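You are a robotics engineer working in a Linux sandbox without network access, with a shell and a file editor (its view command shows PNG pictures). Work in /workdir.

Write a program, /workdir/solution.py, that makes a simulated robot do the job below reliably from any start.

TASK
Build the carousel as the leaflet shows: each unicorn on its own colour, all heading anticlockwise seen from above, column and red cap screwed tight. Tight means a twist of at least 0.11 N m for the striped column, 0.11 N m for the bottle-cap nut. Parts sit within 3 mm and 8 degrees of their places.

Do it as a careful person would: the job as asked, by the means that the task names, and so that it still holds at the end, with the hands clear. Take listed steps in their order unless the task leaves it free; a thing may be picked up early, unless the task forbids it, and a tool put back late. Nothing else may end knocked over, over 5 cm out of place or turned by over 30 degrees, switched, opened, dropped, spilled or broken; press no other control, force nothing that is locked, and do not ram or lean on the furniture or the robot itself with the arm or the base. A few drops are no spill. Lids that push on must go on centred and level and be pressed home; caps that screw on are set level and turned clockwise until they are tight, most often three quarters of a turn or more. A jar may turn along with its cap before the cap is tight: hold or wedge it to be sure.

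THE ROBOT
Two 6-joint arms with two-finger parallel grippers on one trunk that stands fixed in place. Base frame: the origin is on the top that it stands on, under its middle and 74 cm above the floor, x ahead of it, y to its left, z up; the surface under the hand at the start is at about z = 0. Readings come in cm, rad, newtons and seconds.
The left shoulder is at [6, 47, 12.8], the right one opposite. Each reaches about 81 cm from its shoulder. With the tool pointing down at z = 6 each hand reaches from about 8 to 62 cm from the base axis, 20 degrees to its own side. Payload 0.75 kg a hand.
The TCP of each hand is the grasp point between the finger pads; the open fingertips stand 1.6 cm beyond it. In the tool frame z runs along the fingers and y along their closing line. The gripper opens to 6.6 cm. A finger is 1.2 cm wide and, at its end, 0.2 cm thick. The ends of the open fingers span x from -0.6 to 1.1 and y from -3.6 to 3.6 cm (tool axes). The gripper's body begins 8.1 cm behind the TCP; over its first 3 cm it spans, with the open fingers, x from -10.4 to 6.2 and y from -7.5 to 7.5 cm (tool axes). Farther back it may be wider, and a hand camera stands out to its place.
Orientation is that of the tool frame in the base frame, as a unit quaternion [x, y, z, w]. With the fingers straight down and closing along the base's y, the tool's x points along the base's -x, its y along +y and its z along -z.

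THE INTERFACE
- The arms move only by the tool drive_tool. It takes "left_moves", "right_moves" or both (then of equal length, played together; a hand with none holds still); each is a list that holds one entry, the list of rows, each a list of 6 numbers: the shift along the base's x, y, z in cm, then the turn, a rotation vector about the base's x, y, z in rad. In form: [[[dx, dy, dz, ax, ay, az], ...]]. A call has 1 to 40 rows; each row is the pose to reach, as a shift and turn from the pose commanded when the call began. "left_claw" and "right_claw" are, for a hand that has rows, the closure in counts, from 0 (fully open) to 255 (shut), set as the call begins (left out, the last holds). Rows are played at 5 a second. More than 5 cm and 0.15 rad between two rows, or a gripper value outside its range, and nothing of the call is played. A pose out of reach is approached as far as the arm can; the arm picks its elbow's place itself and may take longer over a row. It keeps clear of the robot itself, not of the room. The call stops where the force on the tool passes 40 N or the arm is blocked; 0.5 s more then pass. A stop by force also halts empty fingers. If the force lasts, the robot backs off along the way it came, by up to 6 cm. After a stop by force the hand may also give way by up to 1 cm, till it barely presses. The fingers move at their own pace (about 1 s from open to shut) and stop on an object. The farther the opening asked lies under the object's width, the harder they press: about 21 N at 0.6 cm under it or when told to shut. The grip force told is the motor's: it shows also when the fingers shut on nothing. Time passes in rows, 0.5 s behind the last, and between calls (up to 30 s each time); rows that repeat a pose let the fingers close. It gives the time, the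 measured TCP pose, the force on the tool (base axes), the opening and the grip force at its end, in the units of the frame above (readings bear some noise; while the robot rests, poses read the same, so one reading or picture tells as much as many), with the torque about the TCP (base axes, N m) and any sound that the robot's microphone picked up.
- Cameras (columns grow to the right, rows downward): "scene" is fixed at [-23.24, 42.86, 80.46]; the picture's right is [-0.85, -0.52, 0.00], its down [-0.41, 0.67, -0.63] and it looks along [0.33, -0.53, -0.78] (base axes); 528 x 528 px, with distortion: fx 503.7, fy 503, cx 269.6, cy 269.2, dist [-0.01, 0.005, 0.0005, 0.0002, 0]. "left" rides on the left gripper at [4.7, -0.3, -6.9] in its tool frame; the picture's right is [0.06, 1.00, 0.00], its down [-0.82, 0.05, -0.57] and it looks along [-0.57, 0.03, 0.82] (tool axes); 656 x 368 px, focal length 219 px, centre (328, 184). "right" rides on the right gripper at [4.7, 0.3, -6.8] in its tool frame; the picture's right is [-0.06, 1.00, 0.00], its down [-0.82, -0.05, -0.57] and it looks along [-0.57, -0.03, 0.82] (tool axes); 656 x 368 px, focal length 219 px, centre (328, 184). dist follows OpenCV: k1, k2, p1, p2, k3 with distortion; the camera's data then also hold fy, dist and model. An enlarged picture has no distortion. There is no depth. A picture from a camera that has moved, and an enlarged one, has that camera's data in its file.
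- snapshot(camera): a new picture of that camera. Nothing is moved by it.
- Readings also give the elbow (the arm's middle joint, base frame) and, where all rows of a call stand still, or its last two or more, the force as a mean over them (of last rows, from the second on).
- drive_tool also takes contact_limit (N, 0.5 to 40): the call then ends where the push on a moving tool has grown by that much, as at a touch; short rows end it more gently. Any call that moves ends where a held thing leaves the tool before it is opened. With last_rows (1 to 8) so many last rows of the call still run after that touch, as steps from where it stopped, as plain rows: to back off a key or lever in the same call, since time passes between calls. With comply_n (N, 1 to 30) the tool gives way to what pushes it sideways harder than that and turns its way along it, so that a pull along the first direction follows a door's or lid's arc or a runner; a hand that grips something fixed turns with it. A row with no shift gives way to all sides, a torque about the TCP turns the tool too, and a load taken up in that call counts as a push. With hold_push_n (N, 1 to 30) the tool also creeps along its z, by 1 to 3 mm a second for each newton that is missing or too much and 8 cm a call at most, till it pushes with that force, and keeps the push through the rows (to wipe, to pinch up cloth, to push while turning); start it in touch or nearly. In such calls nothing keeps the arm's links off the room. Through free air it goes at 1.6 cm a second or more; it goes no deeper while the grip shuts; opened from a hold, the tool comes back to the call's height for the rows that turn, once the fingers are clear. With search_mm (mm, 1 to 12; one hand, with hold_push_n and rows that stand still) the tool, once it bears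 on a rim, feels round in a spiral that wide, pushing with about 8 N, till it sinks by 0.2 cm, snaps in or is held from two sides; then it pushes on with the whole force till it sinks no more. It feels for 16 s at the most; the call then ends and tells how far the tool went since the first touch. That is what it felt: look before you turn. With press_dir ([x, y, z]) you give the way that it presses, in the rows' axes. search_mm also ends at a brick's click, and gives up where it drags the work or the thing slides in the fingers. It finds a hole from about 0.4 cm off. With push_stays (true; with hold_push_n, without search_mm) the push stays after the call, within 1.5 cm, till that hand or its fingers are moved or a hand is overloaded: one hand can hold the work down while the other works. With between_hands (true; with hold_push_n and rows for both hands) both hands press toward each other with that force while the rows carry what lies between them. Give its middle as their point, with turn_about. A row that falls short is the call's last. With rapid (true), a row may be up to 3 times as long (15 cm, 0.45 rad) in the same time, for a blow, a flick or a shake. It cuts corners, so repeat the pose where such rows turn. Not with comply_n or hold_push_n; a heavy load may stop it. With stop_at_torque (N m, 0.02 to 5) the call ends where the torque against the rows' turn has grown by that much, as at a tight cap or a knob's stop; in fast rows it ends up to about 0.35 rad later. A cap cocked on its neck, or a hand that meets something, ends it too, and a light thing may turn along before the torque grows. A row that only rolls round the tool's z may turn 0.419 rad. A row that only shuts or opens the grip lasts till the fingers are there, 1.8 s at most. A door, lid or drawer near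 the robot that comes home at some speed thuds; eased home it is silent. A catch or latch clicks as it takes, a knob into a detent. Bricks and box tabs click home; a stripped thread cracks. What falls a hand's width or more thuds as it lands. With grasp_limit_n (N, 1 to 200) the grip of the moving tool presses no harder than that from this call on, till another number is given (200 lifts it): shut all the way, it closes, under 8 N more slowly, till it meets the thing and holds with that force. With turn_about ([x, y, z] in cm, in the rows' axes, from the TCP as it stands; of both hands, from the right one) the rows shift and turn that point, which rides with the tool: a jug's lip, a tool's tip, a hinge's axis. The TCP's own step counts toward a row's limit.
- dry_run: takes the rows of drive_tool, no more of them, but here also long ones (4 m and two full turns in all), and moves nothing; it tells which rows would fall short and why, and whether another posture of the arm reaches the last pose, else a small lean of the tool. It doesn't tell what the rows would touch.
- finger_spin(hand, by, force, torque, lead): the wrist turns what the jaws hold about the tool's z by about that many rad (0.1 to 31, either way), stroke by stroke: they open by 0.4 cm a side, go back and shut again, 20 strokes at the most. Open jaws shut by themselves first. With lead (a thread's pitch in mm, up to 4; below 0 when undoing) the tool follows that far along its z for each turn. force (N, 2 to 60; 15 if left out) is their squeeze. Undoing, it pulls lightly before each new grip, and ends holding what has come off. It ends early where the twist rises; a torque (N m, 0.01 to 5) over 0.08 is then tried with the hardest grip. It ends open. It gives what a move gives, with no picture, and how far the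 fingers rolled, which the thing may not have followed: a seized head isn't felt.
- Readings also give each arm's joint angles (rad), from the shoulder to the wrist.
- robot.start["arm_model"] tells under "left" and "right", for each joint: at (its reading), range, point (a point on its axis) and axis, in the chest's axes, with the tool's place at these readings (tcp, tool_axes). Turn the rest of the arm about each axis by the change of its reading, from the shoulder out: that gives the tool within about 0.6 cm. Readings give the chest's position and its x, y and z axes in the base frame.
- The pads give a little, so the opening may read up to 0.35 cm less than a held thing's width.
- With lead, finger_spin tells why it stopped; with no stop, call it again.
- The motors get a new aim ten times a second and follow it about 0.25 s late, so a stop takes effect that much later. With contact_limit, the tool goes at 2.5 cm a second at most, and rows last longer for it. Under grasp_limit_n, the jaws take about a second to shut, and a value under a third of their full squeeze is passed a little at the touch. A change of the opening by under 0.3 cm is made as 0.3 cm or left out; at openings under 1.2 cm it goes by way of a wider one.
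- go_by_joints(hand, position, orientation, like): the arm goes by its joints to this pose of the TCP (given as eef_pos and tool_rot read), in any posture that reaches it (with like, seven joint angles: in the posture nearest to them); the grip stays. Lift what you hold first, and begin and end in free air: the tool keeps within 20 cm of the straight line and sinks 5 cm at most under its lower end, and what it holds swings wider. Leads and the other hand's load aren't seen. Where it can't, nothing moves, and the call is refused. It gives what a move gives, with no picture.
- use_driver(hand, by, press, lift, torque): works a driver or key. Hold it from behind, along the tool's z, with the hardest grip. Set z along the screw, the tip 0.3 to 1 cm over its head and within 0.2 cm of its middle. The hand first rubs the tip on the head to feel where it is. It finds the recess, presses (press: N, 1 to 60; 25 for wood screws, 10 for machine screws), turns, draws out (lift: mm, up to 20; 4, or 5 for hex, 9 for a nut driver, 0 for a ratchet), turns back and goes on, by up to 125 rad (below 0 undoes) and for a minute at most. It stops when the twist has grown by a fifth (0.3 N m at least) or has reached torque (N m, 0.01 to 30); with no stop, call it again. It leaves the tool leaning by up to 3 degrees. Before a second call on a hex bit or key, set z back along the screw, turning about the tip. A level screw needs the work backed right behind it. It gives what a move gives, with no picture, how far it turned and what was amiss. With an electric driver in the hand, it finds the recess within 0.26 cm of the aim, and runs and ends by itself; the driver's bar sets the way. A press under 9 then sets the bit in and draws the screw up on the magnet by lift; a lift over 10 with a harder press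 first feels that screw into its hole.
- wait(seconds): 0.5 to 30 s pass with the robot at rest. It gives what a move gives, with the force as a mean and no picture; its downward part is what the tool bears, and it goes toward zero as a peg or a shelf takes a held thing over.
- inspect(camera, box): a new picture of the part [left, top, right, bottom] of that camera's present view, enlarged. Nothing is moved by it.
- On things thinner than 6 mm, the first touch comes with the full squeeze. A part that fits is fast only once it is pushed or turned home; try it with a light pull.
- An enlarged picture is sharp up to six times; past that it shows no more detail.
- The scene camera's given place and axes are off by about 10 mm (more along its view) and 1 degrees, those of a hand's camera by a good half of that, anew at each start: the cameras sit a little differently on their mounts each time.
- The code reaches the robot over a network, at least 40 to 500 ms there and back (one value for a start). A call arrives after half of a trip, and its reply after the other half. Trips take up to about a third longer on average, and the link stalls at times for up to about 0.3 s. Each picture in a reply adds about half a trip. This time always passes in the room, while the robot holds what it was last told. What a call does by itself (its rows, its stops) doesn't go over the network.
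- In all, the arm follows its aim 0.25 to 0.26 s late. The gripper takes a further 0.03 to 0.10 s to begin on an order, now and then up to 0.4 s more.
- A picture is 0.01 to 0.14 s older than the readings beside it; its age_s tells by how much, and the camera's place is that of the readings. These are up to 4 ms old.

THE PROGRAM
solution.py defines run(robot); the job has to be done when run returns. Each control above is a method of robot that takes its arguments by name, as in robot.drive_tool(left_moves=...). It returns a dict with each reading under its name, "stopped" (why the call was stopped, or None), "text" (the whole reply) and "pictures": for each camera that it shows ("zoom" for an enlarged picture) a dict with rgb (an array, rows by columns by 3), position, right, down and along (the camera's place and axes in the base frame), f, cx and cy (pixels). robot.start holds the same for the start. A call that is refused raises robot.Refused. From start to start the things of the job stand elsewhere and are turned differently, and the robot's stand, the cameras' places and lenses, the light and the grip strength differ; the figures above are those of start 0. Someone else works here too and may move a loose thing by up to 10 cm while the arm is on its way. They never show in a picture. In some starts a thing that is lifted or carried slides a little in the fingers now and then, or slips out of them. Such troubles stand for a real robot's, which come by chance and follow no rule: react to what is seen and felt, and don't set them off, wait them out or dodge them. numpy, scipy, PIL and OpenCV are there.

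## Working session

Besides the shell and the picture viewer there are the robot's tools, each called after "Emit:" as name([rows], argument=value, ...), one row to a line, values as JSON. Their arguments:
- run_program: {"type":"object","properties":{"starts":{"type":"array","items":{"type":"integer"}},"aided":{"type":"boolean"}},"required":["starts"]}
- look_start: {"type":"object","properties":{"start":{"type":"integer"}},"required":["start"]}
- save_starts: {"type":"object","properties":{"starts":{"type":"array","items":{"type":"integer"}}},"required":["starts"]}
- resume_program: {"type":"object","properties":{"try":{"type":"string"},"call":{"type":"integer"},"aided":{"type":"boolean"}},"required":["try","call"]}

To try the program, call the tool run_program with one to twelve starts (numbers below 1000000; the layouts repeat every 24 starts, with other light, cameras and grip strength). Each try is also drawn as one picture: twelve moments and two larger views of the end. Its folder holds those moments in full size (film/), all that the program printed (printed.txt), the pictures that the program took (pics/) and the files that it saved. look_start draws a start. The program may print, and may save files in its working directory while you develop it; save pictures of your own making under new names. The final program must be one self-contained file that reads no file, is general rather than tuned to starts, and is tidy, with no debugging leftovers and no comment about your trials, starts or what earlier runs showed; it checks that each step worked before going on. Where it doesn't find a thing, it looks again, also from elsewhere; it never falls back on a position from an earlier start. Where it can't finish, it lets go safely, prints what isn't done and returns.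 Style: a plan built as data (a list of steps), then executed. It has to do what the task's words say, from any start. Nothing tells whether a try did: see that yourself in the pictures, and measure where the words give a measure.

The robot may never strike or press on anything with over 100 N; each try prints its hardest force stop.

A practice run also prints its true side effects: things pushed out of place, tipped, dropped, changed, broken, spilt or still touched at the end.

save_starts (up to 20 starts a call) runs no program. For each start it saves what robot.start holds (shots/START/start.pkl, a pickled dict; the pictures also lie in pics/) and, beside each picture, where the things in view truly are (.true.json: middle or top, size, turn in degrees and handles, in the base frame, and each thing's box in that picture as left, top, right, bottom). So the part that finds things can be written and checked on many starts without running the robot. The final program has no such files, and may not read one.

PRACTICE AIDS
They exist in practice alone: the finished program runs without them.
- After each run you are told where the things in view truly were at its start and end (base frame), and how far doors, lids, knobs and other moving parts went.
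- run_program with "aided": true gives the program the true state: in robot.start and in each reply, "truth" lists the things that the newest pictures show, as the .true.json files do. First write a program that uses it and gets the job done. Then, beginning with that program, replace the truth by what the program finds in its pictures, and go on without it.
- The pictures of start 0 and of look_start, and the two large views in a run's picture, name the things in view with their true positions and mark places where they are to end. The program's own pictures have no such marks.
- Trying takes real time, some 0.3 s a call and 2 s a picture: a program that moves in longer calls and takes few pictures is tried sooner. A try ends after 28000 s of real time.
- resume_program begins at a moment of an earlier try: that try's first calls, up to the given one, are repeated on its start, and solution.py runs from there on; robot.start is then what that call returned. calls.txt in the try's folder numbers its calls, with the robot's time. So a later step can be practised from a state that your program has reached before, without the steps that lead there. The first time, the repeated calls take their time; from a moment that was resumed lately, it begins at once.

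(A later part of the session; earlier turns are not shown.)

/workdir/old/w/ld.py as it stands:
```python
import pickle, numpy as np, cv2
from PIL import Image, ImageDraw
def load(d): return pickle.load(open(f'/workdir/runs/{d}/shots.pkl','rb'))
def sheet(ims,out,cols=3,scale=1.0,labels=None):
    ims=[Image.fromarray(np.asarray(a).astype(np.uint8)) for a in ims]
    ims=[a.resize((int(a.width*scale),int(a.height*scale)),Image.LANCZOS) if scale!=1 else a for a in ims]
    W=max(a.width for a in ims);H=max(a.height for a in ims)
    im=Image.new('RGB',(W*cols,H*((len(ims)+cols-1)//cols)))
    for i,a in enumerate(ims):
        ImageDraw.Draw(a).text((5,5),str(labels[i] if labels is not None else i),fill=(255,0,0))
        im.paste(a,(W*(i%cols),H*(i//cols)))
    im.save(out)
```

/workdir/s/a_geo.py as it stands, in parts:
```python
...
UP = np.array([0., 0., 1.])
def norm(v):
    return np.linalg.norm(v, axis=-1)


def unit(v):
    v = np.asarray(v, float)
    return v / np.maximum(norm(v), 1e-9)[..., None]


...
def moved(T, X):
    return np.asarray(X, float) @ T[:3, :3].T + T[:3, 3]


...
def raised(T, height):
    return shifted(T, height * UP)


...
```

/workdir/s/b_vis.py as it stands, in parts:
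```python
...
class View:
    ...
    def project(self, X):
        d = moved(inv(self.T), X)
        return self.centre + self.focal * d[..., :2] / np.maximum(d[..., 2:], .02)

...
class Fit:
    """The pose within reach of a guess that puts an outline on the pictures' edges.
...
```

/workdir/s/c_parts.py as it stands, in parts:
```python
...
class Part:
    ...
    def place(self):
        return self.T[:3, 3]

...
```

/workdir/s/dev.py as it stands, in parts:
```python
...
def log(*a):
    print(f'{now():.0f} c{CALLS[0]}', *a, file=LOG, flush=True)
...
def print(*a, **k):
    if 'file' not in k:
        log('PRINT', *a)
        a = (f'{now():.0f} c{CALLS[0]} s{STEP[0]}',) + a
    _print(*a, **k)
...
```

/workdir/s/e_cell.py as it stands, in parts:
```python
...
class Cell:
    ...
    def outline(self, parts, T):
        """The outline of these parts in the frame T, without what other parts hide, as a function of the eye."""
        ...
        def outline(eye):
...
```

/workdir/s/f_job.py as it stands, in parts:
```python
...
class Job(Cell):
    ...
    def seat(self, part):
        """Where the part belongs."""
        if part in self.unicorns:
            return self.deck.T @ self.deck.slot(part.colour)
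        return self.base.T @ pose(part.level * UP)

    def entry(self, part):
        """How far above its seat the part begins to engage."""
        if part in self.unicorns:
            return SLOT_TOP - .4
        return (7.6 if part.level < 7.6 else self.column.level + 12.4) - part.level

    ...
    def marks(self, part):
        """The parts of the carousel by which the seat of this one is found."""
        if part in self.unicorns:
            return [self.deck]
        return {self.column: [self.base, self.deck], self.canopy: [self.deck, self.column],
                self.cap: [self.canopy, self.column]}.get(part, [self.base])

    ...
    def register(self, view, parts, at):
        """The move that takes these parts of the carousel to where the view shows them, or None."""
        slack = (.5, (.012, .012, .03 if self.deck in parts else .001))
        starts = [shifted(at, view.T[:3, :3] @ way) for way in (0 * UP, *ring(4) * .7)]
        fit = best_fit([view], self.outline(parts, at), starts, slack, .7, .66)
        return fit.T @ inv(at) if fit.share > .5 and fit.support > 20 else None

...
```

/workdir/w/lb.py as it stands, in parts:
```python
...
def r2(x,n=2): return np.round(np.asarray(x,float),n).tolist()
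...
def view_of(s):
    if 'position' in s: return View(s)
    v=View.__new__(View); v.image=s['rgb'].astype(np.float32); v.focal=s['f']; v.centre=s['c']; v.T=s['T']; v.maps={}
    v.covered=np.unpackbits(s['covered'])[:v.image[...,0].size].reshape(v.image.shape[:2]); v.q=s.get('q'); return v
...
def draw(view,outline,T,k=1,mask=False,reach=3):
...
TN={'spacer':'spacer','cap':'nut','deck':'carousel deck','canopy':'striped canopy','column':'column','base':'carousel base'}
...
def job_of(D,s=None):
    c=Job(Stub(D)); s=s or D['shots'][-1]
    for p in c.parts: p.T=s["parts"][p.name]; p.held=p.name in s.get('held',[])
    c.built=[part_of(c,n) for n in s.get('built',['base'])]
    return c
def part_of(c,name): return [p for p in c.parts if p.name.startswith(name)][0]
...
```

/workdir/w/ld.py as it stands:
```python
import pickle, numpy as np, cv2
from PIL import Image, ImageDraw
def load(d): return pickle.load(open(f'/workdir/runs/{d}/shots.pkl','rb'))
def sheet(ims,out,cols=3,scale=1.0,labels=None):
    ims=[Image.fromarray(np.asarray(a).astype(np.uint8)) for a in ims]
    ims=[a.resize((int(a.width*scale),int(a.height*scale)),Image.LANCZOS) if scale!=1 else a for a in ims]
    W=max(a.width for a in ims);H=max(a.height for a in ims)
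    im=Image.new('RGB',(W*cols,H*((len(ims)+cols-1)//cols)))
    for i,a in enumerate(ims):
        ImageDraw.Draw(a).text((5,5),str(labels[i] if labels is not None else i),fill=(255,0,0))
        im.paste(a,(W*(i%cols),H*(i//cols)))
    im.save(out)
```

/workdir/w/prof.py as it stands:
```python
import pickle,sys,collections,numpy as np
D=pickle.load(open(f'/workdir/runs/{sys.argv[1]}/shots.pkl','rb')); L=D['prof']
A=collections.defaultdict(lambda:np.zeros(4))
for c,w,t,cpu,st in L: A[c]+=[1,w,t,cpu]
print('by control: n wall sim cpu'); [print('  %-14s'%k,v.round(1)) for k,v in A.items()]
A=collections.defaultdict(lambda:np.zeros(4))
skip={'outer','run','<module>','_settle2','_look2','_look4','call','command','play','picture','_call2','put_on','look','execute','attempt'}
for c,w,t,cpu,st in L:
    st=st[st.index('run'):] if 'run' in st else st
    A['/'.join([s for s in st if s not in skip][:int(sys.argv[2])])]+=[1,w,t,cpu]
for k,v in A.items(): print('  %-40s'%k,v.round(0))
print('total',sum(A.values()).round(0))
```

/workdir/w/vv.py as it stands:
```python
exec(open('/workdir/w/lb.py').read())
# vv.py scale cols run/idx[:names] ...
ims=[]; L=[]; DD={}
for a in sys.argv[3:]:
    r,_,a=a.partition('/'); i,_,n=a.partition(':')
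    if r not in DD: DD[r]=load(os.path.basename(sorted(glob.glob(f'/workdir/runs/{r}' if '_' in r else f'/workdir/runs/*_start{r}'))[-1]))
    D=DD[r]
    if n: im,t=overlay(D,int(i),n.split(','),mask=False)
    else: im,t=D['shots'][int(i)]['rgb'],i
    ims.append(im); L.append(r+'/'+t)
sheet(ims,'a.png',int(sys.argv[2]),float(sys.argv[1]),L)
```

View /workdir/w/a.png

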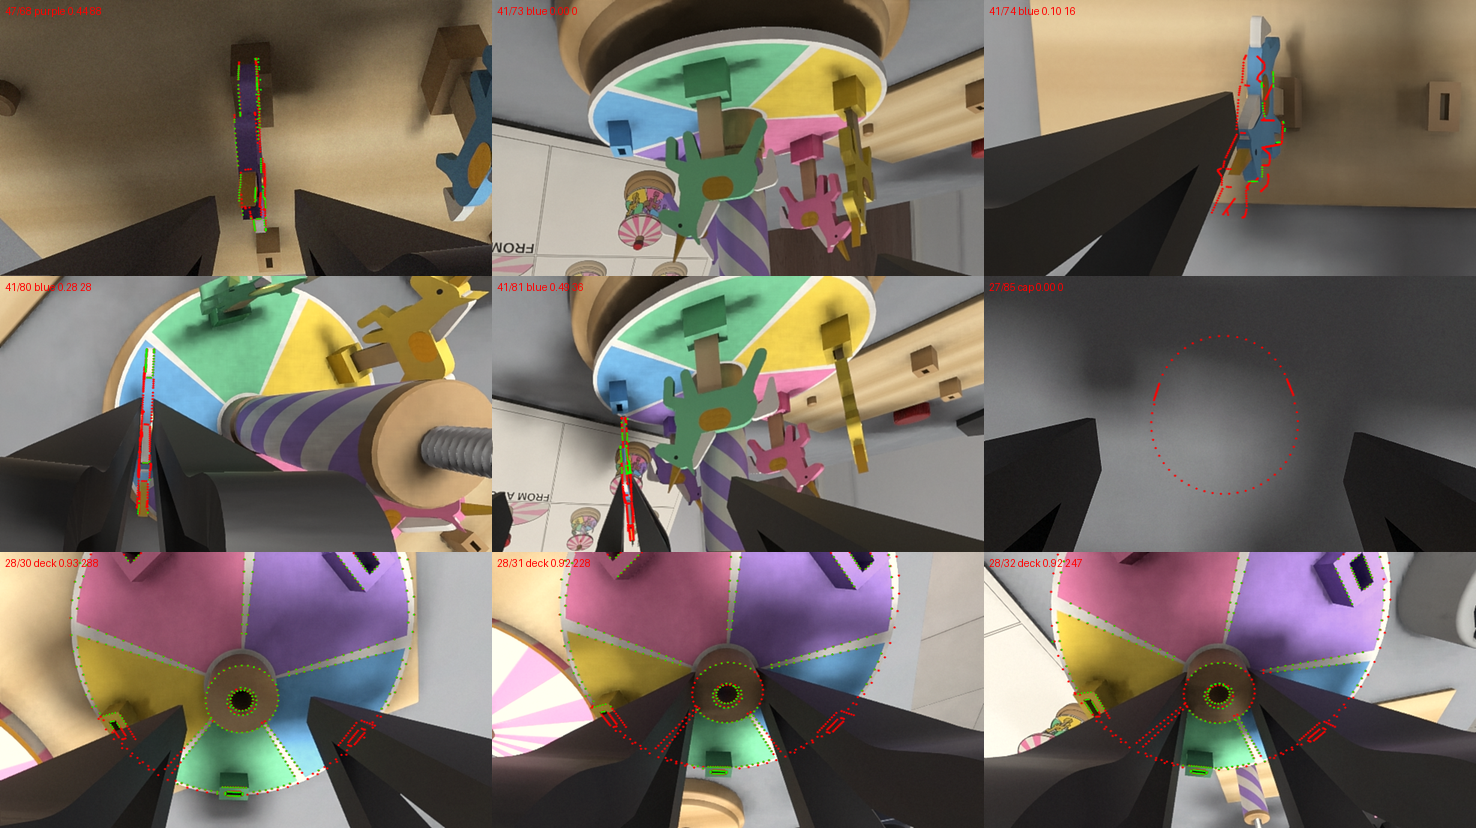

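```bash
cd /workdir/runs; echo "--- 32"; sed -n '/choose.*column/,$p' 043_start32/log.txt | grep -v -E 'settle|refit' | head -62 | cut -c1-190
```

```text
--- 32
295 c133 choose 4.2 left column
307 c140 take left column grip [0.32, -0.0, 7.09] [-0.0, 0.0, -1.0] F [2.0, -4.3, 1.4] M [0.34, 0.13, 0.0] open 2.35
310 c142 check_load 1x[#45 sh 0.82 sup 83 d [0.01, 0.02, 0.02] [-0.3, 0.1, 0.0]] part [23.2, 15.46, 5.45] yaw -0.4 tilt [-0.2, -1.0] TRUE [23.4, 15.1, 11.4] 91.0 1
313 c144 check_load 1x[#46 sh 0.81 sup 82 d [0.05, -0.01, -0.03] [0.1, 0.2, -0.0]] part [17.39, -6.08, 9.42] yaw 30.0 tilt [0.0, 0.2] TRUE [17.6, -6.2, 15.5] 121.0 1
323 c146 watch [9.1, -11.3, 13.9] [0.76, 0.43, -0.49]
323 c147 register True 1x[#47 sh 0.82 sup 244 d [-0.25, 0.3, -0.33] [0.4, 0.2, -0.6]]
323 c148 register True 1x[#48 sh 0.83 sup 271 d [-0.02, -0.12, -0.08] [-0.2, 0.1, -0.7]]
323 c148 measure 1x[#47,48 sh 0.87 sup 140 d [-0.17, 0.02, 0.08] [-0.1, -0.8, 0.0]] off [0.42, -0.34, 2.08] [-0.8, -0.7, 30.5]
325 c150 register True 1x[#49 sh 0.91 sup 279 d [0.0, -0.03, 0.01] [0.2, 0.1, 0.0]]
325 c151 register True 1x[#50 sh 0.82 sup 273 d [-0.03, -0.08, -0.07] [-0.4, -0.0, -0.7]]
325 c151 measure 1x[#49,50 sh 0.83 sup 135 d [-0.02, 0.01, -0.0] [-0.0, 0.0, -0.0]] off [0.04, 0.05, 1.59] [-0.1, -0.3, 29.9]
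337 c156 line_up 
339 c157 insert [-0.09, -0.01, 0.61] [-0.3, -0.1, 29.8] F [-1.2, 8.6, -6.0] M [-0.29, -0.06, -0.02] open 2.35
339 c157 == column screwed tight
353 c161 spin False -2.79
362 c166 regrip [17.11, -5.82, 6.97] yaw -0.0 tilt [-0.1, 0.0] TRUE [17.0, -5.6, 13.2] -67.0 0
374 c170 spin False -2.79
388 c177 regrip [17.0, -5.83, 6.95] yaw -0.0 tilt [-0.2, 0.0] TRUE [17.0, -5.6, 13.2] -27.0 0
400 c181 spin False -2.79
414 c188 regrip [16.87, -5.82, 6.91] yaw -0.0 tilt [0.1, -0.0] TRUE [16.8, -5.6, 13.1] 14.0 0
425 c192 spin False -2.8
439 c199 regrip [16.6, -5.84, 6.87] yaw -0.0 tilt [0.3, -0.0] TRUE [16.6, -5.6, 13.1] 53.0 0
450 c203 spin False -2.79
459 c208 regrip [16.49, -5.88, 6.82] yaw -0.0 tilt [0.1, -0.0] TRUE [16.5, -5.6, 13.0] 94.0 0
471 c212 spin False -2.79
487 c220 regrip [16.44, -6.07, 6.71] yaw -0.0 tilt [0.2, -0.0] TRUE [16.4, -5.9, 13.0] 135.0 0
499 c224 spin False -2.79
514 c232 regrip [16.19, -6.0, 6.74] yaw -0.0 tilt [-0.1, 0.0] TRUE [16.1, -5.7, 13.0] 175.0 0
526 c236 spin False -2.79
535 c241 regrip [16.16, -5.95, 6.68] yaw -0.0 tilt [0.0, -0.0] TRUE [16.1, -5.7, 12.9] -144.0 0
546 c245 spin False -2.79
557 c251 regrip [15.98, -6.16, 6.69] yaw -0.0 tilt [0.1, -0.0] TRUE [16.0, -5.9, 12.9] -104.0 0
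571 c255 spin False -2.79
582 c261 regrip [15.9, -6.09, 6.61] yaw -0.0 tilt [-0.0, 0.0] TRUE [15.9, -5.8, 12.8] -64.0 0
593 c265 spin False -2.79
602 c270 regrip [15.65, -6.07, 6.59] yaw -0.0 tilt [0.1, -0.0] TRUE [15.6, -5.8, 12.8] -24.0 0
614 c274 spin False -2.8
622 c279 regrip [15.37, -5.94, 6.56] yaw -0.0 tilt [0.0, -0.0] TRUE [15.3, -5.7, 12.8] 16.0 0
634 c283 spin False -2.79
643 c288 regrip [15.2, -5.86, 6.55] yaw -0.0 tilt [-0.0, 0.0] TRUE [15.2, -5.6, 12.8] 56.0 0
655 c292 spin False -2.79
666 c298 regrip [15.03, -5.81, 6.53] yaw -0.0 tilt [-0.0, 0.0] TRUE [15.0, -5.5, 12.8] 97.0 0
666 c298 PRINT Trouble: the column does not get tight.
666 c298 == recover
682 c306 search deck 1 [0.88, 0.36] [15.01, -5.58, 4.26] yaw -126.4 tilt [-0.2, -0.1] 
691 c310 take FAILED the left hand cannot reach that far 
691 c310 PRINT Trouble: the left hand cannot reach that far.
691 c310 == recover
702 c316 search deck 1 [0.86, 0.36] [14.97, -5.55, 4.27] yaw -126.3 tilt [-0.2, -0.1] 
705 c317 travel FAILED there is no free way for the left hand 
705 c317 take FAILED there is no free way for the left hand 
705 c317 PRINT Trouble: there is no free way for the left hand.
705 c317 == recover
709 c321 search deck 1 [0.87, 0.36] [14.99, -5.63, 4.26] yaw -126.4 tilt [-0.2, -0.0] 
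712 c322 travel FAILED there is no free way for the left hand 
712 c322 take FAILED there is no free way for the left hand 
712 c322 PRINT Trouble: there is no free way for the left hand.
712 c322 == recover
716 c326 search deck 1 [0.87, 0.36] [14.96, -5.58, 4.28] yaw -126.4 tilt [-0.1, -0.2] 
719 c327 travel FAILED there is no free way for the left hand 
719 c327 take FAILED there is no free way for the left hand 
719 c327 PRINT Trouble: there is no free way for the left hand.
```

```bash
cd /workdir/runs; echo "--- 46"; sed -n '/== canopy/,$p' 043_start46/log.txt | head -34 | cut -c1-210;  echo "--- 44"; sed -n '/== canopy/,$p' 043_start44/log.txt | head -26 | cut -c1-210
```

```text
--- 46
852 c375 == canopy on the column
852 c375 choose 4.1 right canopy
856 c377 refit canopy 1x[#84 sh 0.75 sup 121 d [-0.01, -0.16, 0.12] [-0.9, 0.0, -0.0]]
860 c379 settle n1 [0.04, 0.04, 0.12] [0.1, -0.1, 0.1]
860 c380 refit canopy 7x[#85 sh 0.70 sup 101 d [-0.24, 0.2, 0.01] [-0.1, -0.1, -0.0]]
862 c381 settle n1 [0.06, 0.03, 0.1] [0.2, -0.1, -0.3]
864 c382 take right canopy grip [1.49, -0.0, 5.09] [-0.26, 0.0, -0.97] F [-0.2, 0.4, -0.5] M [0.06, -0.11, 0.02] open 2.52
867 c384 check_load 1x[#86 sh 0.61 sup 68 d [-0.0, -0.01, -0.02] [0.3, -0.4, -0.1]] part [19.62, -25.85, 5.25] yaw 0.4 tilt [-0.5, 0.4] TRUE [20.3, -25.6, 7.6] 93.0 0
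874 c386 check_load 1x[#87 sh 0.71 sup 78 d [0.02, 0.01, 0.01] [-0.2, 0.3, 0.0]] part [19.42, -3.86, 20.42] yaw 75.1 tilt [-0.0, 0.3] TRUE [19.4, -3.5, 22.8] 168.0 1
876 c387 settle n1 [0.07, -0.02, 0.2] [-0.1, -0.1, -0.1]
880 c388 watch [7.4, 9.0, 22.9] [0.61, -0.62, -0.49]
880 c389 register True 1x[#88 sh 0.78 sup 188 d [-0.21, -0.02, 0.2] [0.0, 0.4, 2.1]]
880 c389 measure 1x[#88 sh 0.77 sup 75 d [-0.29, 0.1, 0.12] [0.2, 1.2, -0.1]] off [-0.05, 0.23, 6.7] [-1.5, 0.1, 29.9]
884 c391 settle n2 [0.08, 0.02, -0.04] [-0.0, 0.0, -0.3]
884 c391 line_up 
891 c394 register True 1x[#89 sh 0.77 sup 185 d [-0.21, -0.0, 0.19] [-0.0, 0.5, 2.1]]
891 c394 measure 1x[#89 sh 0.78 sup 70 d [-0.26, 0.25, 0.07] [-0.3, 1.8, 0.1]] off [-0.34, 0.06, 6.93] [-1.6, 0.7, 30.1]
898 c397 settle n3 [0.02, 0.01, 0.15] [0.3, -0.1, -0.2]
898 c398 register True 1x[#90 sh 0.76 sup 186 d [-0.2, -0.01, 0.19] [0.0, 0.5, 2.2]]
898 c398 measure 1x[#90 sh 0.76 sup 73 d [-0.22, 0.23, 0.07] [0.0, 0.2, -0.0]] off [-0.21, 0.27, 6.39] [-0.0, -0.0, 29.8]
902 c400 settle n2 [-0.13, -0.01, -0.03] [-0.0, 0.1, 0.1]
902 c401 register True 1x[#91 sh 0.77 sup 185 d [-0.18, -0.02, 0.18] [-0.0, 0.4, 2.1]]
902 c401 measure 1x[#91 sh 0.77 sup 74 d [-0.1, 0.05, -0.01] [-0.2, -0.2, 0.1]] off [-0.2, 0.08, 6.24] [0.2, 0.4, 30.1]
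904 c402 settle n1 [0.07, 0.0, -0.04] [-0.0, -0.1, -0.1]
904 c402 line_up 
911 c405 register True 1x[#92 sh 0.75 sup 181 d [-0.2, 0.01, 0.18] [-0.0, 0.5, 2.1]]
911 c405 measure 7x[#92 sh 0.53 sup 69 d [0.02, 0.07, 0.04] [-0.6, 1.6, 0.2]] off [-0.07, -0.2, 6.93] [-1.1, 0.7, 29.9]
913 c406 settle n1 [0.0, 0.01, -0.03] [-0.0, 0.1, 0.3]
913 c407 register True 1x[#93 sh 0.78 sup 186 d [-0.19, -0.01, 0.17] [0.0, 0.5, 2.1]]
913 c407 measure 1x[#93 sh 0.75 sup 74 d [-0.03, 0.02, -0.02] [0.0, 0.2, -0.0]] off [-0.04, 0.03, 6.23] [-0.2, 0.2, 30.3]
915 c408 settle n1 [0.07, -0.05, -0.06] [-0.1, -0.2, 0.0]
915 c408 line_up 
922 c411 register True 1x[#94 sh 0.75 sup 182 d [-0.18, 0.03, 0.19] [0.0, 0.5, 2.2]]
922 c411 measure 1x[#94 sh 0.61 sup 71 d [0.06, -0.01, 0.02] [-0.3, 1.5, 0.1]] off [-0.09, -0.16, 6.95] [-1.2, 0.5, 30.1]
--- 44
740 c337 == canopy on the column
740 c337 choose 4.3 right canopy
745 c339 refit canopy 1x[#81 sh 0.83 sup 135 d [-0.06, -0.14, 0.27] [-0.1, -0.7, 0.0]]
749 c341 settle n1 [0.1, -0.11, 0.11] [-0.0, 0.2, 0.2]
749 c342 refit canopy 1x[#82 sh 0.77 sup 116 d [-0.0, 0.02, -0.01] [0.0, -0.0, 0.0]]
751 c343 settle n1 [0.05, 0.04, 0.13] [0.2, -0.1, -0.0]
753 c344 take right canopy grip [1.53, -0.0, 5.12] [-0.26, 0.0, -0.96] F [-0.7, 0.2, 0.9] M [-0.02, 0.01, -0.08] open 2.57
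756 c346 check_load 1x[#83 sh 0.82 sup 94 d [-0.02, 0.01, -0.01] [-0.0, -0.3, 0.0]] part [18.44, -30.5, 5.42] yaw -0.1 tilt [-0.2, 0.4] TRUE [18.9, -30.5, 7.8] 111.0 0
761 c348 check_load 1x[#84 sh 0.78 sup 90 d [0.02, -0.01, -0.04] [0.3, -0.4, -0.1]] part [18.47, -1.87, 20.43] yaw 44.8 tilt [-1.0, -0.4] TRUE [18.5, -1.7, 22.8] 156.0 1
763 c349 settle n1 [-0.02, -0.14, 0.13] [-0.2, 0.1, 0.1]
767 c350 watch [7.7, 9.5, 24.7] [0.56, -0.57, -0.6]
767 c351 register True 1x[#85 sh 0.74 sup 201 d [-0.19, -0.22, 0.09] [-0.9, 0.8, 1.0]]
767 c351 measure 1x[#85 sh 0.71 sup 68 d [-0.02, 0.1, -0.02] [-1.1, 0.4, 0.3]] off [-0.11, -0.11, 6.83] [-0.4, 0.9, 60.1]
773 c354 settle n3 [-0.11, 0.0, 0.0] [0.0, 0.0, 0.0]
773 c354 line_up 
780 c356 insert [-0.09, -0.1, 0.21] [-0.4, -0.5, 60.1] F [1.4, 4.7, 4.5] M [-0.31, 0.13, -0.03] open 2.57
789 c360 watch [14.9, 5.7, 22.1] [0.38, -0.67, -0.64]
789 c361 register False 5x[#86 sh 0.35 sup 6 d [-0.01, -0.02, 0.04] [0.0, 0.0, 0.0]]
789 c361 check_seat FAILED the carousel is not where it was 
789 c361 PRINT Trouble: the carousel is not where it was.
789 c361 == recover
798 c366 search canopy 1 [0.82, 0.58] [18.26, -1.83, 13.27] yaw 0.0 tilt [-0.1, -0.2] 
802 c367 watch [20.7, 5.9, 21.4] [-0.2, -0.73, -0.65]
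802 c368 register False 5x[#88 sh 0.34 sup 16 d [-0.15, 0.16, -0.1] [0.0, -0.0, -0.0]]
802 c368 check_seat FAILED the carousel is not where it was 
802 c368 PRINT Trouble: the carousel is not where it was.
```

```bash
cd /workdir/w; python3 vv.py .75 3 46/87:canopy 46/88:canopy,deck,column 46/91:canopy,deck,column 44/85:canopy,deck,column 44/86:canopy,deck,column 44/88:canopy,deck,column && echo ok; cat > strokes.py <<'EOF'
exec(open('/workdir/w/lb.py').read())
for d in sorted(glob.glob(f'/workdir/runs/{sys.argv[1]}_*')):
    D=load(os.path.basename(d)); out={}
    for s in D['shots']:
        if s['tag']=='refit' and s['truth']:
            for n in ('cap','column'):
                if n in s['built'] and not any(x in s['built'] for x in (['pink unicorn','green unicorn','yellow unicorn','purple unicorn','blue unicorn'] if n=='column' else [])) and s['opening']>3 and s['tool'][2,3]>12 and norm((s['tool'][:3,3]-s['parts']['base'][:3,3])[:2])<2:
                    t={k:[x for x in s['truth'] if TN[k] in x['name']] for k in (n,'base','column')}
                    if t[n]: out.setdefault(n,[]).append(f"{t[n][0]['centre'][2]}/{t[n][0]['yaw']:.0f}/"+(f"b{t['base'][0]['yaw']:.0f}" if t['base'] else '')+(f"c{t['column'][0]['yaw']:.0f}" if t['column'] and n=='cap' else ''))
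    for n,v in out.items(): print(d[-2:],n,len(v),' '.join(v))
EOF
python3 strokes.py 043
```

```text
ok
25 column 6 13.2/-58/b-73 13.1/-18/b-73 13.0/24/b-73 12.8/67/b-73 12.7/108/b-73 12.7/100/b-73
27 column 6 13.2/-61/b174 13.1/-23/b173 13.0/19/b173 12.8/62/b173 12.7/107/b172 12.7/81/b172
27 cap 13 19.1/-164/b172c78 19.1/-164/b172c78 19.1/-118/b50c-44 19.0/-78/b155c62 19.0/-38/b-65c-158 18.9/2/b110c16 18.9/42/b-120c146 18.9/81/b38c-55 18.8/120/b-154c112 18.8/161/b3c-91 18.8/-159/b110c16 18.7/-119/b-101c164 18.7/-140/b-101c163
30 column 9 13.2/-57/b26 13.1/-17/b25 13.0/23/b23 12.8/66/b22 12.7/108/b20 12.7/78/b20 12.7/73/b20 12.7/73/b20 12.7/67/b20
30 cap 11 19.1/-109/b20c66 19.1/-109/b20c66 19.1/-76/b-137c-90 19.0/-37/b7c53 19.0/3/b139c-175 18.9/43/b-36c10 18.9/83/b128c174 18.8/123/b-37c9 18.8/163/b138c-176 18.7/-157/b-30c17 18.7/-167/b-33c15
32 column 15 13.2/-67/b111 13.2/-27/b-126 13.1/14/b64 13.1/53/b142 13.0/94/b-33 13.0/135/b130 13.0/175/b-124 12.9/-144/b61 12.9/-104/b-168 12.8/-64/b41 12.8/-24/b125 12.8/16/b-130 12.8/56/b-49 12.8/97/b86 12.8/97/b86
35 column 6 13.2/-54/b-25 13.1/-15/b-25 13.0/25/b-25 12.8/67/b-26 12.7/109/b-26 12.7/83/b-26
35 cap 12 19.1/-157/b-26c79 19.1/-157/b-26c79 19.1/-113/b169c-86 19.0/-72/b-68c37 19.0/-33/b129c-126 18.9/8/b-79c26 18.9/47/b71c176 18.9/87/b-100c5 18.8/127/b54c159 18.8/166/b-140c-35 18.7/-154/b-19c86 18.7/-158/b-19c85
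37 column 6 13.2/-57/b-106 13.1/-17/b-106 13.0/24/b-106 12.8/66/b-106 12.7/108/b-106 12.7/100/b-106
37 cap 11 19.1/-119/b-106c95 19.1/-119/b-106c95 19.1/-78/b113c-47 19.0/-38/b-76c124 19.0/3/b133c-27 18.9/43/b-87c113 18.9/84/b39c-121 18.8/124/b-162c38 18.8/164/b-32c168 18.8/-157/b131c-29 18.7/-102/b-55c143
41 column 6 13.2/-53/b-129 13.1/-14/b-129 13.0/27/b-130 12.8/68/b-131 12.7/110/b-130 12.7/86/b-130
41 cap 12 19.1/-97/b-131c81 19.1/-97/b-131c81 19.1/-52/b89c-59 19.0/-12/b-111c100 19.0/27/b54c-94 18.9/67/b-136c76 18.9/108/b36c-112 18.8/148/b-166c46 18.8/-172/b-28c-176 18.8/-131/b128c-21 18.7/-91/b-83c126 18.7/-103/b-81c125
43 column 6 13.2/-60/b-6 13.1/-21/b-6 12.9/20/b-6 12.8/62/b-6 12.7/103/b-6 12.7/98/b-6
43 cap 13 19.1/109/b-6c94 19.1/109/b-6c94 19.1/153/b-143c-43 19.0/-167/b30c131 19.0/-128/b-154c-53 18.9/-86/b59c160 18.9/-46/b-151c-50 18.8/-6/b54c154 18.8/33/b-121c-21 18.7/75/b0c100 18.7/71/b0c96 18.7/1/b-52c43 18.7/-120/b-53c45
44 column 6 13.2/-71/b169 13.1/-29/b168 13.0/13/b168 12.8/53/b167 12.7/94/b167 12.7/82/b167
46 column 10 13.2/-68/b157 13.2/-28/b-83 13.1/14/b-83 13.0/54/b-83 12.8/94/b-83 12.7/134/b-82 12.7/123/b-82 12.7/117/b-82 12.7/117/b-82 12.7/118/b-82
47 column 6 13.2/111/b99 13.1/153/b98 12.9/-165/b99 12.8/-123/b99 12.7/-82/b99 12.7/-91/b99
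```

View /workdir/w/a.png

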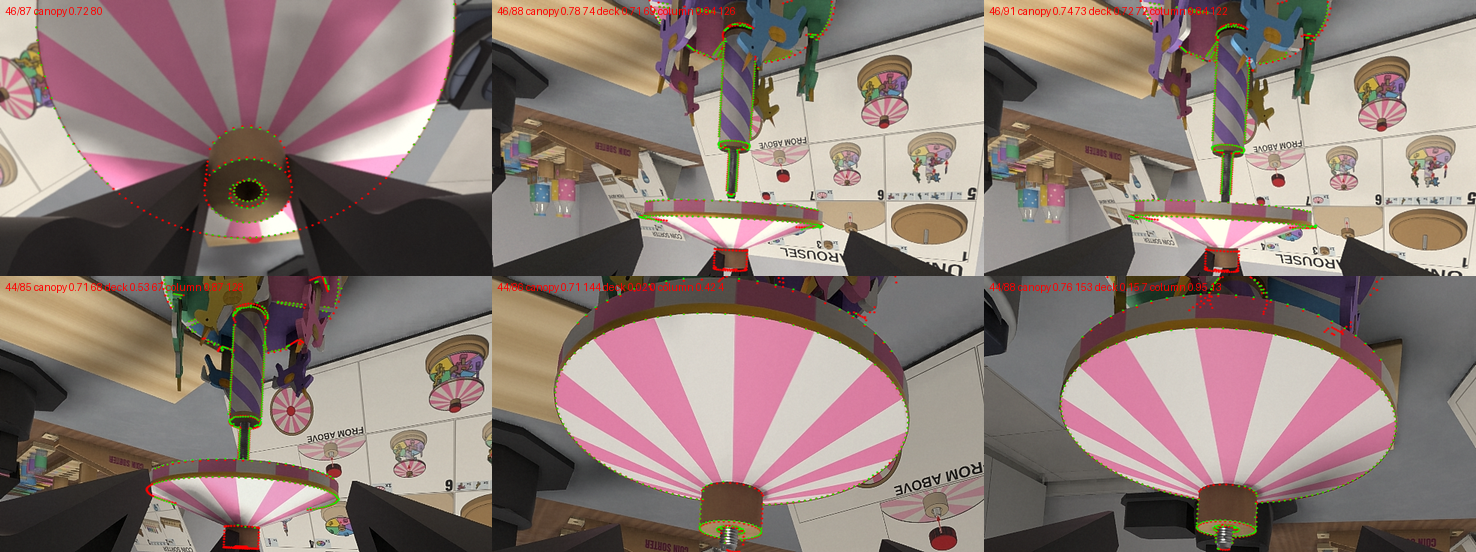

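```bash
cd /workdir/runs; sed -n '/== canopy/,$p' 043_start46/log.txt | sed -n '34,52p' | grep -v register | cut -c1-230; cat > ../w/stats.py <<'EOF'
import sys,glob,re
for f in sorted(glob.glob(f'/workdir/runs/{sys.argv[1]}_*/log.txt')):
    out=[]; n=m=0; name=''
    for l in open(f):
        w=l.split()
        if len(w)<3: continue
        if w[2]=='take' and w[3]!='FAILED': name=w[4]
        if w[2]=='line_up': n+=1
        if w[2]=='measure': m+=1
        if w[2]=='insert': out.append(f'{name}:{n}/{m}'+('F' if w[3]=='FAILED' else '')); n=m=0
    print(f.split('/')[-2][-2:],' '.join(out))
EOF
python3 ../w/stats.py 043; grep -h -E 'STOPPED|REFUSED' 043_start{37,30}/log.txt | cut -c1-260; cd ../w;  python3 prof.py 043_start35 3 | head -60
```

```text
922 c411 measure 1x[#94 sh 0.61 sup 71 d [0.06, -0.01, 0.02] [-0.3, 1.5, 0.1]] off [-0.09, -0.16, 6.95] [-1.2, 0.5, 30.1]
923 c412 settle n1 [-0.09, 0.03, 0.07] [0.0, 0.0, -0.1]
923 c413 measure 1x[#95 sh 0.76 sup 74 d [-0.03, 0.06, -0.05] [0.1, 0.2, -0.1]] off [-0.15, 0.04, 6.35] [-0.2, -0.0, 29.9]
925 c414 settle n1 [0.06, -0.02, -0.05] [0.0, 0.1, -0.1]
925 c414 line_up 
932 c416 insert [0.3, 0.5, 3.1] [3.3, -2.2, 29.7] F [2.9, -3.0, 24.5] M [0.16, 0.31, 0.09] open 2.48
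942 c420 watch [13.7, 7.7, 23.5] [0.38, -0.65, -0.66]
942 c421 check_seat FAILED the canopy does not sit in its place 4x[#96 sh 0.12 sup 16 d [-0.02, -0.02, 0.04] [-0.7, 0.3, 0.0]]
942 c421 PRINT Trouble: the canopy does not sit in its place.
942 c421 == recover
950 c426 search deck 1 [0.0, 0.0] None 
954 c428 search deck 2 [0.0, 0.0] None 
959 c430 search deck 3 [0.0, 0.0] None 
959 c430 search deck 3 [0.0, 0.0] None 
959 c430 PRINT Trouble: the deck is nowhere to be seen.
959 c430 == recover
967 c435 search deck 1 [0.0, 0.0] None 
25 spacer:1/1 deck:1/1 column:1/1
27 spacer:1/1 deck:1/1 column:1/2 pink:1/2 green:1/1 yellow:1/1 purple:1/2 blue:1/1 canopy:1/1 cap:1/1
28 spacer:1/1
30 spacer:1/1 deck:1/2 column:1/2 green:1/1 purple:1/1 yellow:2/3 pink:3/4 blue:1/1 canopy:1/2 cap:1/2
32 spacer:1/2 deck:1/2 column:1/2
35 spacer:1/1 deck:1/1 column:1/2 green:1/1 pink:1/1 purple:1/2 yellow:1/1 blue:3/4 canopy:1/1 cap:1/2
37 spacer:1/1 deck:1/1 column:1/1 green:1/2 yellow:1/1 pink:1/1 blue:1/2 purple:1/1 canopy:5/8 cap:1/2
41 spacer:1/2 deck:1/1 column:1/2 pink:1/1 purple:1/2 yellow:1/1 green:1/1 blue:1/1F blue:2/2F blue:1/1 canopy:1/2 cap:1/2
43 spacer:1/2 deck:1/2 column:1/1 pink:1/1 blue:4/6 green:4/7 yellow:1/2 purple:1/1 canopy:1/1 cap:1/2
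44 spacer:1/1 deck:1/2 column:1/2 yellow:1/2 purple:1/2 pink:1/1 green:1/2 blue:1/1 canopy:1/1
46 spacer:1/1 deck:1/2 column:1/2 yellow:1/2 blue:1/1 green:1/1 purple:1/1 pink:1/1 canopy:4/8
47 spacer:1/2 deck:1/2 column:1/2 pink:1/2 green:1/1
439 c186 STOPPED left ['carry_out', 'carry_out', 'screw', 'spin', 'command'] stopped in row 3 (left hand): the torque grew by the amount asked; the commanded pose is now the measured one F [2.8, -10.8, 5.3] M [0.32, 0.17, -0.18] open 2.37 []
1021 c431 STOPPED left ['screw', 'regrip', 'let_go', 'set_opening', 'command'] stopped in row 1 (left hand): the force on the tool passed its limit at 40 N (the readings are from after the stop); the commanded pose is now the measured one F [1.0, -2.4, 1.9] M 
1208 c507 STOPPED left ['carry_out', 'carry_out', 'screw', 'spin', 'command'] stopped in row 16 (left hand): the torque grew by the amount asked; the commanded pose is now the measured one F [1.5, -4.6, 4.1] M [0.35, 0.08, -0.26] open 2.96 []
414 c192 STOPPED left ['carry_out', 'carry_out', 'screw', 'spin', 'command'] stopped in row 5 (left hand): the torque grew by the amount asked; the commanded pose is now the measured one F [0.6, -5.3, 2.7] M [-0.06, -0.12, -0.17] open 2.36 []
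475 c227 STOPPED left ['carry_out', 'carry_out', 'screw', 'spin', 'command'] stopped in row 3 (left hand): the torque grew by the amount asked; the commanded pose is now the measured one F [2.8, -10.3, 5.7] M [0.33, 0.01, -0.21] open 2.36 []
940 c430 REFUSED go_by_joints the left arm refused: it found no way there; nothing moved
945 c433 REFUSED drive_tool the left arm refused: row 1 steps farther than a row can; nothing moved
1206 c556 STOPPED right ['carry_out', 'carry_out', 'screw', 'spin', 'command'] stopped in row 3 (right hand): the torque grew by the amount asked; the commanded pose is now the measured one F [0.6, 5.0, 3.9] M [-0.36, -0.08, -0.19] open 2.89 []
by control: n wall sim cpu
  go_by_joints   [ 4.  23.4  4.2  0.1]
  drive_tool     [ 397.  4666.2 1242.4   70.8]
  snapshot       [ 5.  11.6  0.   0. ]
  inspect        [110.  211.9   0.    1.4]
  carry_out/carry_out/calibrate            [ 44. 276.  96.   7.]
  carry_out/carry_out/survey               [ 20. 121.  56.   2.]
  carry_out/carry_out/pick                 [ 93. 473. 203.  16.]
  carry_out/carry_out/bring                [ 42. 477. 154.  24.]
  carry_out/carry_out/insert               [ 79. 627. 155.   6.]
  carry_out/carry_out/release              [ 18. 147.  34.   0.]
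  carry_out/carry_out/rest                 [11. 94. 45.  2.]
  carry_out/carry_out/check_seat           [ 19. 116.  45.   3.]
  carry_out/carry_out/screw                [ 180. 2277.  413.    5.]
  carry_out/carry_out/turn_deck            [  9. 298.  40.   6.]
  carry_out/carry_out/clear_up             [1. 6. 4. 0.]
total [ 516. 4913. 1247.   72.]
```

```bash
cd /workdir/w; cat > ev.py <<'EOF'
exec(open('/workdir/w/lb.py').read())
# errors of the last estimate of load - seat, against the truth
def tr(s,p):
    t=[x for x in s['truth'] or [] if (TN.get(p.name) or p.colour+' carousel') in x['name']]
    return t[0] if t else None
def runs(pat):
    for d in sorted(glob.glob(f'/workdir/runs/{pat}')):
        yield d[-2:],load(os.path.basename(d))
def stub_arms(c,D,i):
    pass
if __name__=='__main__':
  for k,D in runs(sys.argv[1]):
    S=D['shots']
    for i,s in enumerate(S[:-1]):
        if s['tag']=='measure' and s['held'] and sys.argv[2] in s['held'][0] and s['opening']>6:
            c=job_of(D,s); p=part_of(c,s['held'][0]); t=tr(s,p); col=tr(s,c.column) or tr(s,c.base)
            v=view_of(s); look=unit((p.place-v.T[:3,3])*[1,1,0]); side=np.cross(UP,look)
            at=raised(c.seat(p),c.entry(p)); mv=c.register(v,c.marks(p),at)
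            if mv is None or t is None or col is None: print(k,i,'none'); continue
            v=v.moved(inv(mv)); out=[]
            f=Fit([v],c.outline([p],p.T),p.T,(.35,(.06,.06,.03)),.6)
            mid=moved(f.T,[0,0,t['size'][2]/2])-moved(c.base.T,[0,0,12.7]); true=np.array(t['centre'])-col['centre']
            pri=moved(p.T,[0,0,t['size'][2]/2])-moved(c.base.T,[0,0,12.7])
            e=mid-true; e0=pri-true
            print(k,i,'true',r2(true[:2],1),'prior err depth %.2f side %.2f'%(e0@look,e0@side),'| err depth %.2f side %.2f z %.2f'%(e@look,e@side,e[2]),'sh %.2f'%f.share,'spread',r2(f.spread[:3]),'eye',r2(v.T[2,3]-p.place[2],1),r2(norm((v.T[:3,3]-p.place)[:2]),1))
EOF
python3 ev.py '043_*' canopy
```

```text
27 82 true [-0.2, 0.0] prior err depth -0.14 side 0.02 | err depth -0.17 side 0.06 z 0.10 sh 0.72 spread [0.11, 0.06, 0.02] eye 4.3 21.5
30 97 true [0.1, 0.4] prior err depth 0.18 side -0.28 | err depth -0.04 side 0.01 z 0.02 sh 0.65 spread [0.03, 0.12, 0.02] eye 4.2 21.3
30 98 true [0.1, 0.0] prior err depth -0.02 side -0.05 | err depth -0.13 side -0.08 z 0.03 sh 0.68 spread [0.03, 0.14, 0.03] eye 4.3 21.4
35 85 true [0.2, 0.1] prior err depth -0.10 side -0.19 | err depth -0.09 side -0.06 z 0.09 sh 0.70 spread [0.05, 0.05, 0.02] eye 6.1 25.0
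37 83 true [0.4, -0.1] prior err depth -0.38 side -0.22 | err depth -0.28 side -0.14 z 0.42 sh 0.76 spread [0.1, 0.08, 0.03] eye 4.8 20.7
37 84 true [0.4, -0.4] prior err depth -0.45 side -0.11 | err depth -0.54 side -0.18 z 0.60 sh 0.78 spread [0.11, 0.09, 0.04] eye 4.2 20.9
37 85 true [0.4, -0.2] prior err depth -0.47 side -0.11 | err depth -0.60 side -0.18 z 0.36 sh 0.80 spread [0.14, 0.09, 0.07] eye 4.3 20.7
37 86 true [0.4, -0.3] prior err depth -0.42 side -0.10 | err depth -0.32 side -0.11 z 0.51 sh 0.81 spread [0.1, 0.08, 0.04] eye 4.4 20.9
37 87 true [0.3, -0.5] prior err depth -0.38 side -0.10 | err depth -0.44 side -0.16 z 0.47 sh 0.79 spread [0.11, 0.09, 0.04] eye 4.1 20.9
37 88 true [0.4, -0.2] prior err depth -0.40 side -0.18 | err depth -0.28 side -0.15 z 0.52 sh 0.83 spread [0.1, 0.08, 0.03] eye 4.7 20.8
37 89 true [0.2, -0.5] prior err depth -0.45 side 0.23 | err depth -0.38 side 0.23 z 0.48 sh 0.19 spread [0.24, 0.22, 0.08] eye 4.2 20.8
37 90 true [0.2, 0.1] prior err depth -0.16 side -0.10 | err depth -0.16 side -0.13 z 0.38 sh 0.81 spread [0.09, 0.07, 0.03] eye 4.8 20.7
41 95 true [0.5, 0.3] prior err depth -0.10 side -0.45 | err depth 0.06 side -0.21 z -0.06 sh 0.73 spread [0.08, 0.06, 0.03] eye 6.0 25.0
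41 96 true [0.0, 0.2] prior err depth 0.13 side -0.15 | err depth 0.16 side -0.11 z -0.11 sh 0.67 spread [0.07, 0.06, 0.03] eye 6.2 24.9
43 102 true [-0.1, 0.3] prior err depth 0.17 side -0.09 | err depth -0.05 side -0.05 z 0.10 sh 0.64 spread [0.03, 0.06, 0.02] eye 3.8 21.2
44 85 true [0.1, 0.2] prior err depth 0.15 side -0.37 | err depth 0.13 side -0.35 z -0.01 sh 0.70 spread [0.05, 0.16, 0.03] eye 5.3 25.1
46 88 true [0.4, 0.1] prior err depth -0.15 side -0.32 | err depth -0.51 side -0.17 z 0.18 sh 0.76 spread [0.16, 0.19, 0.03] eye 1.2 26.1
46 89 true [0.4, -0.5] prior err depth -0.56 side -0.15 | err depth -0.97 side -0.08 z 0.21 sh 0.78 spread [0.22, 0.21, 0.03] eye 1.1 26.1
46 90 true [0.7, -0.6] prior err depth -0.93 side -0.03 | err depth -1.28 side -0.03 z 0.26 sh 0.76 spread [0.16, 0.19, 0.03] eye 1.6 26.1
46 91 true [0.8, -0.9] prior err depth -1.30 side -0.04 | err depth -1.39 side -0.01 z 0.31 sh 0.77 spread [0.14, 0.17, 0.03] eye 1.8 26.0
46 92 true [1.0, -1.2] prior err depth -1.42 side -0.02 | err depth -1.51 side 0.00 z 0.21 sh 0.55 spread [0.21, 0.22, 0.03] eye 1.0 26.2
46 93 true [1.0, -1.0] prior err depth -1.43 side 0.00 | err depth -1.47 side -0.00 z 0.30 sh 0.75 spread [0.16, 0.17, 0.03] eye 1.8 26.1
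46 94 true [0.9, -1.2] prior err depth -1.48 side 0.04 | err depth -1.47 side 0.05 z 0.22 sh 0.63 spread [0.21, 0.21, 0.03] eye 0.9 26.1
46 95 true [0.9, -1.1] prior err depth -1.51 side 0.10 | err depth -1.54 side 0.05 z 0.32 sh 0.76 spread [0.16, 0.18, 0.03] eye 1.7 26.0
```

```bash
cd /workdir/w; cat > z.py <<'EOF'
exec(open('/workdir/w/lb.py').read())
ims=[]
for r,i in (('043_start46',88),('043_start37',84)):
    D=load(r); s=D['shots'][i]; c=job_of(D,s); v=view_of(s); p=c.canopy
    o=c.outline([p],p.T); f=Fit([v],o,p.T,(.5,p.slack),.6)
    uv=v.project(moved(f.T,p.skin)); lo=np.maximum(uv.min(0)-10,0).astype(int); hi=(uv.max(0)+10).astype(int)
    k=5
    for oo in (None,o): ims.append(draw(v,oo,f.T,k)[lo[1]*k:hi[1]*k,lo[0]*k:hi[0]*k][::-1,::-1].copy())
sheet(ims,'a.png',1,.75)
EOF
python3 z.py && echo ok
```

```text
ok
```

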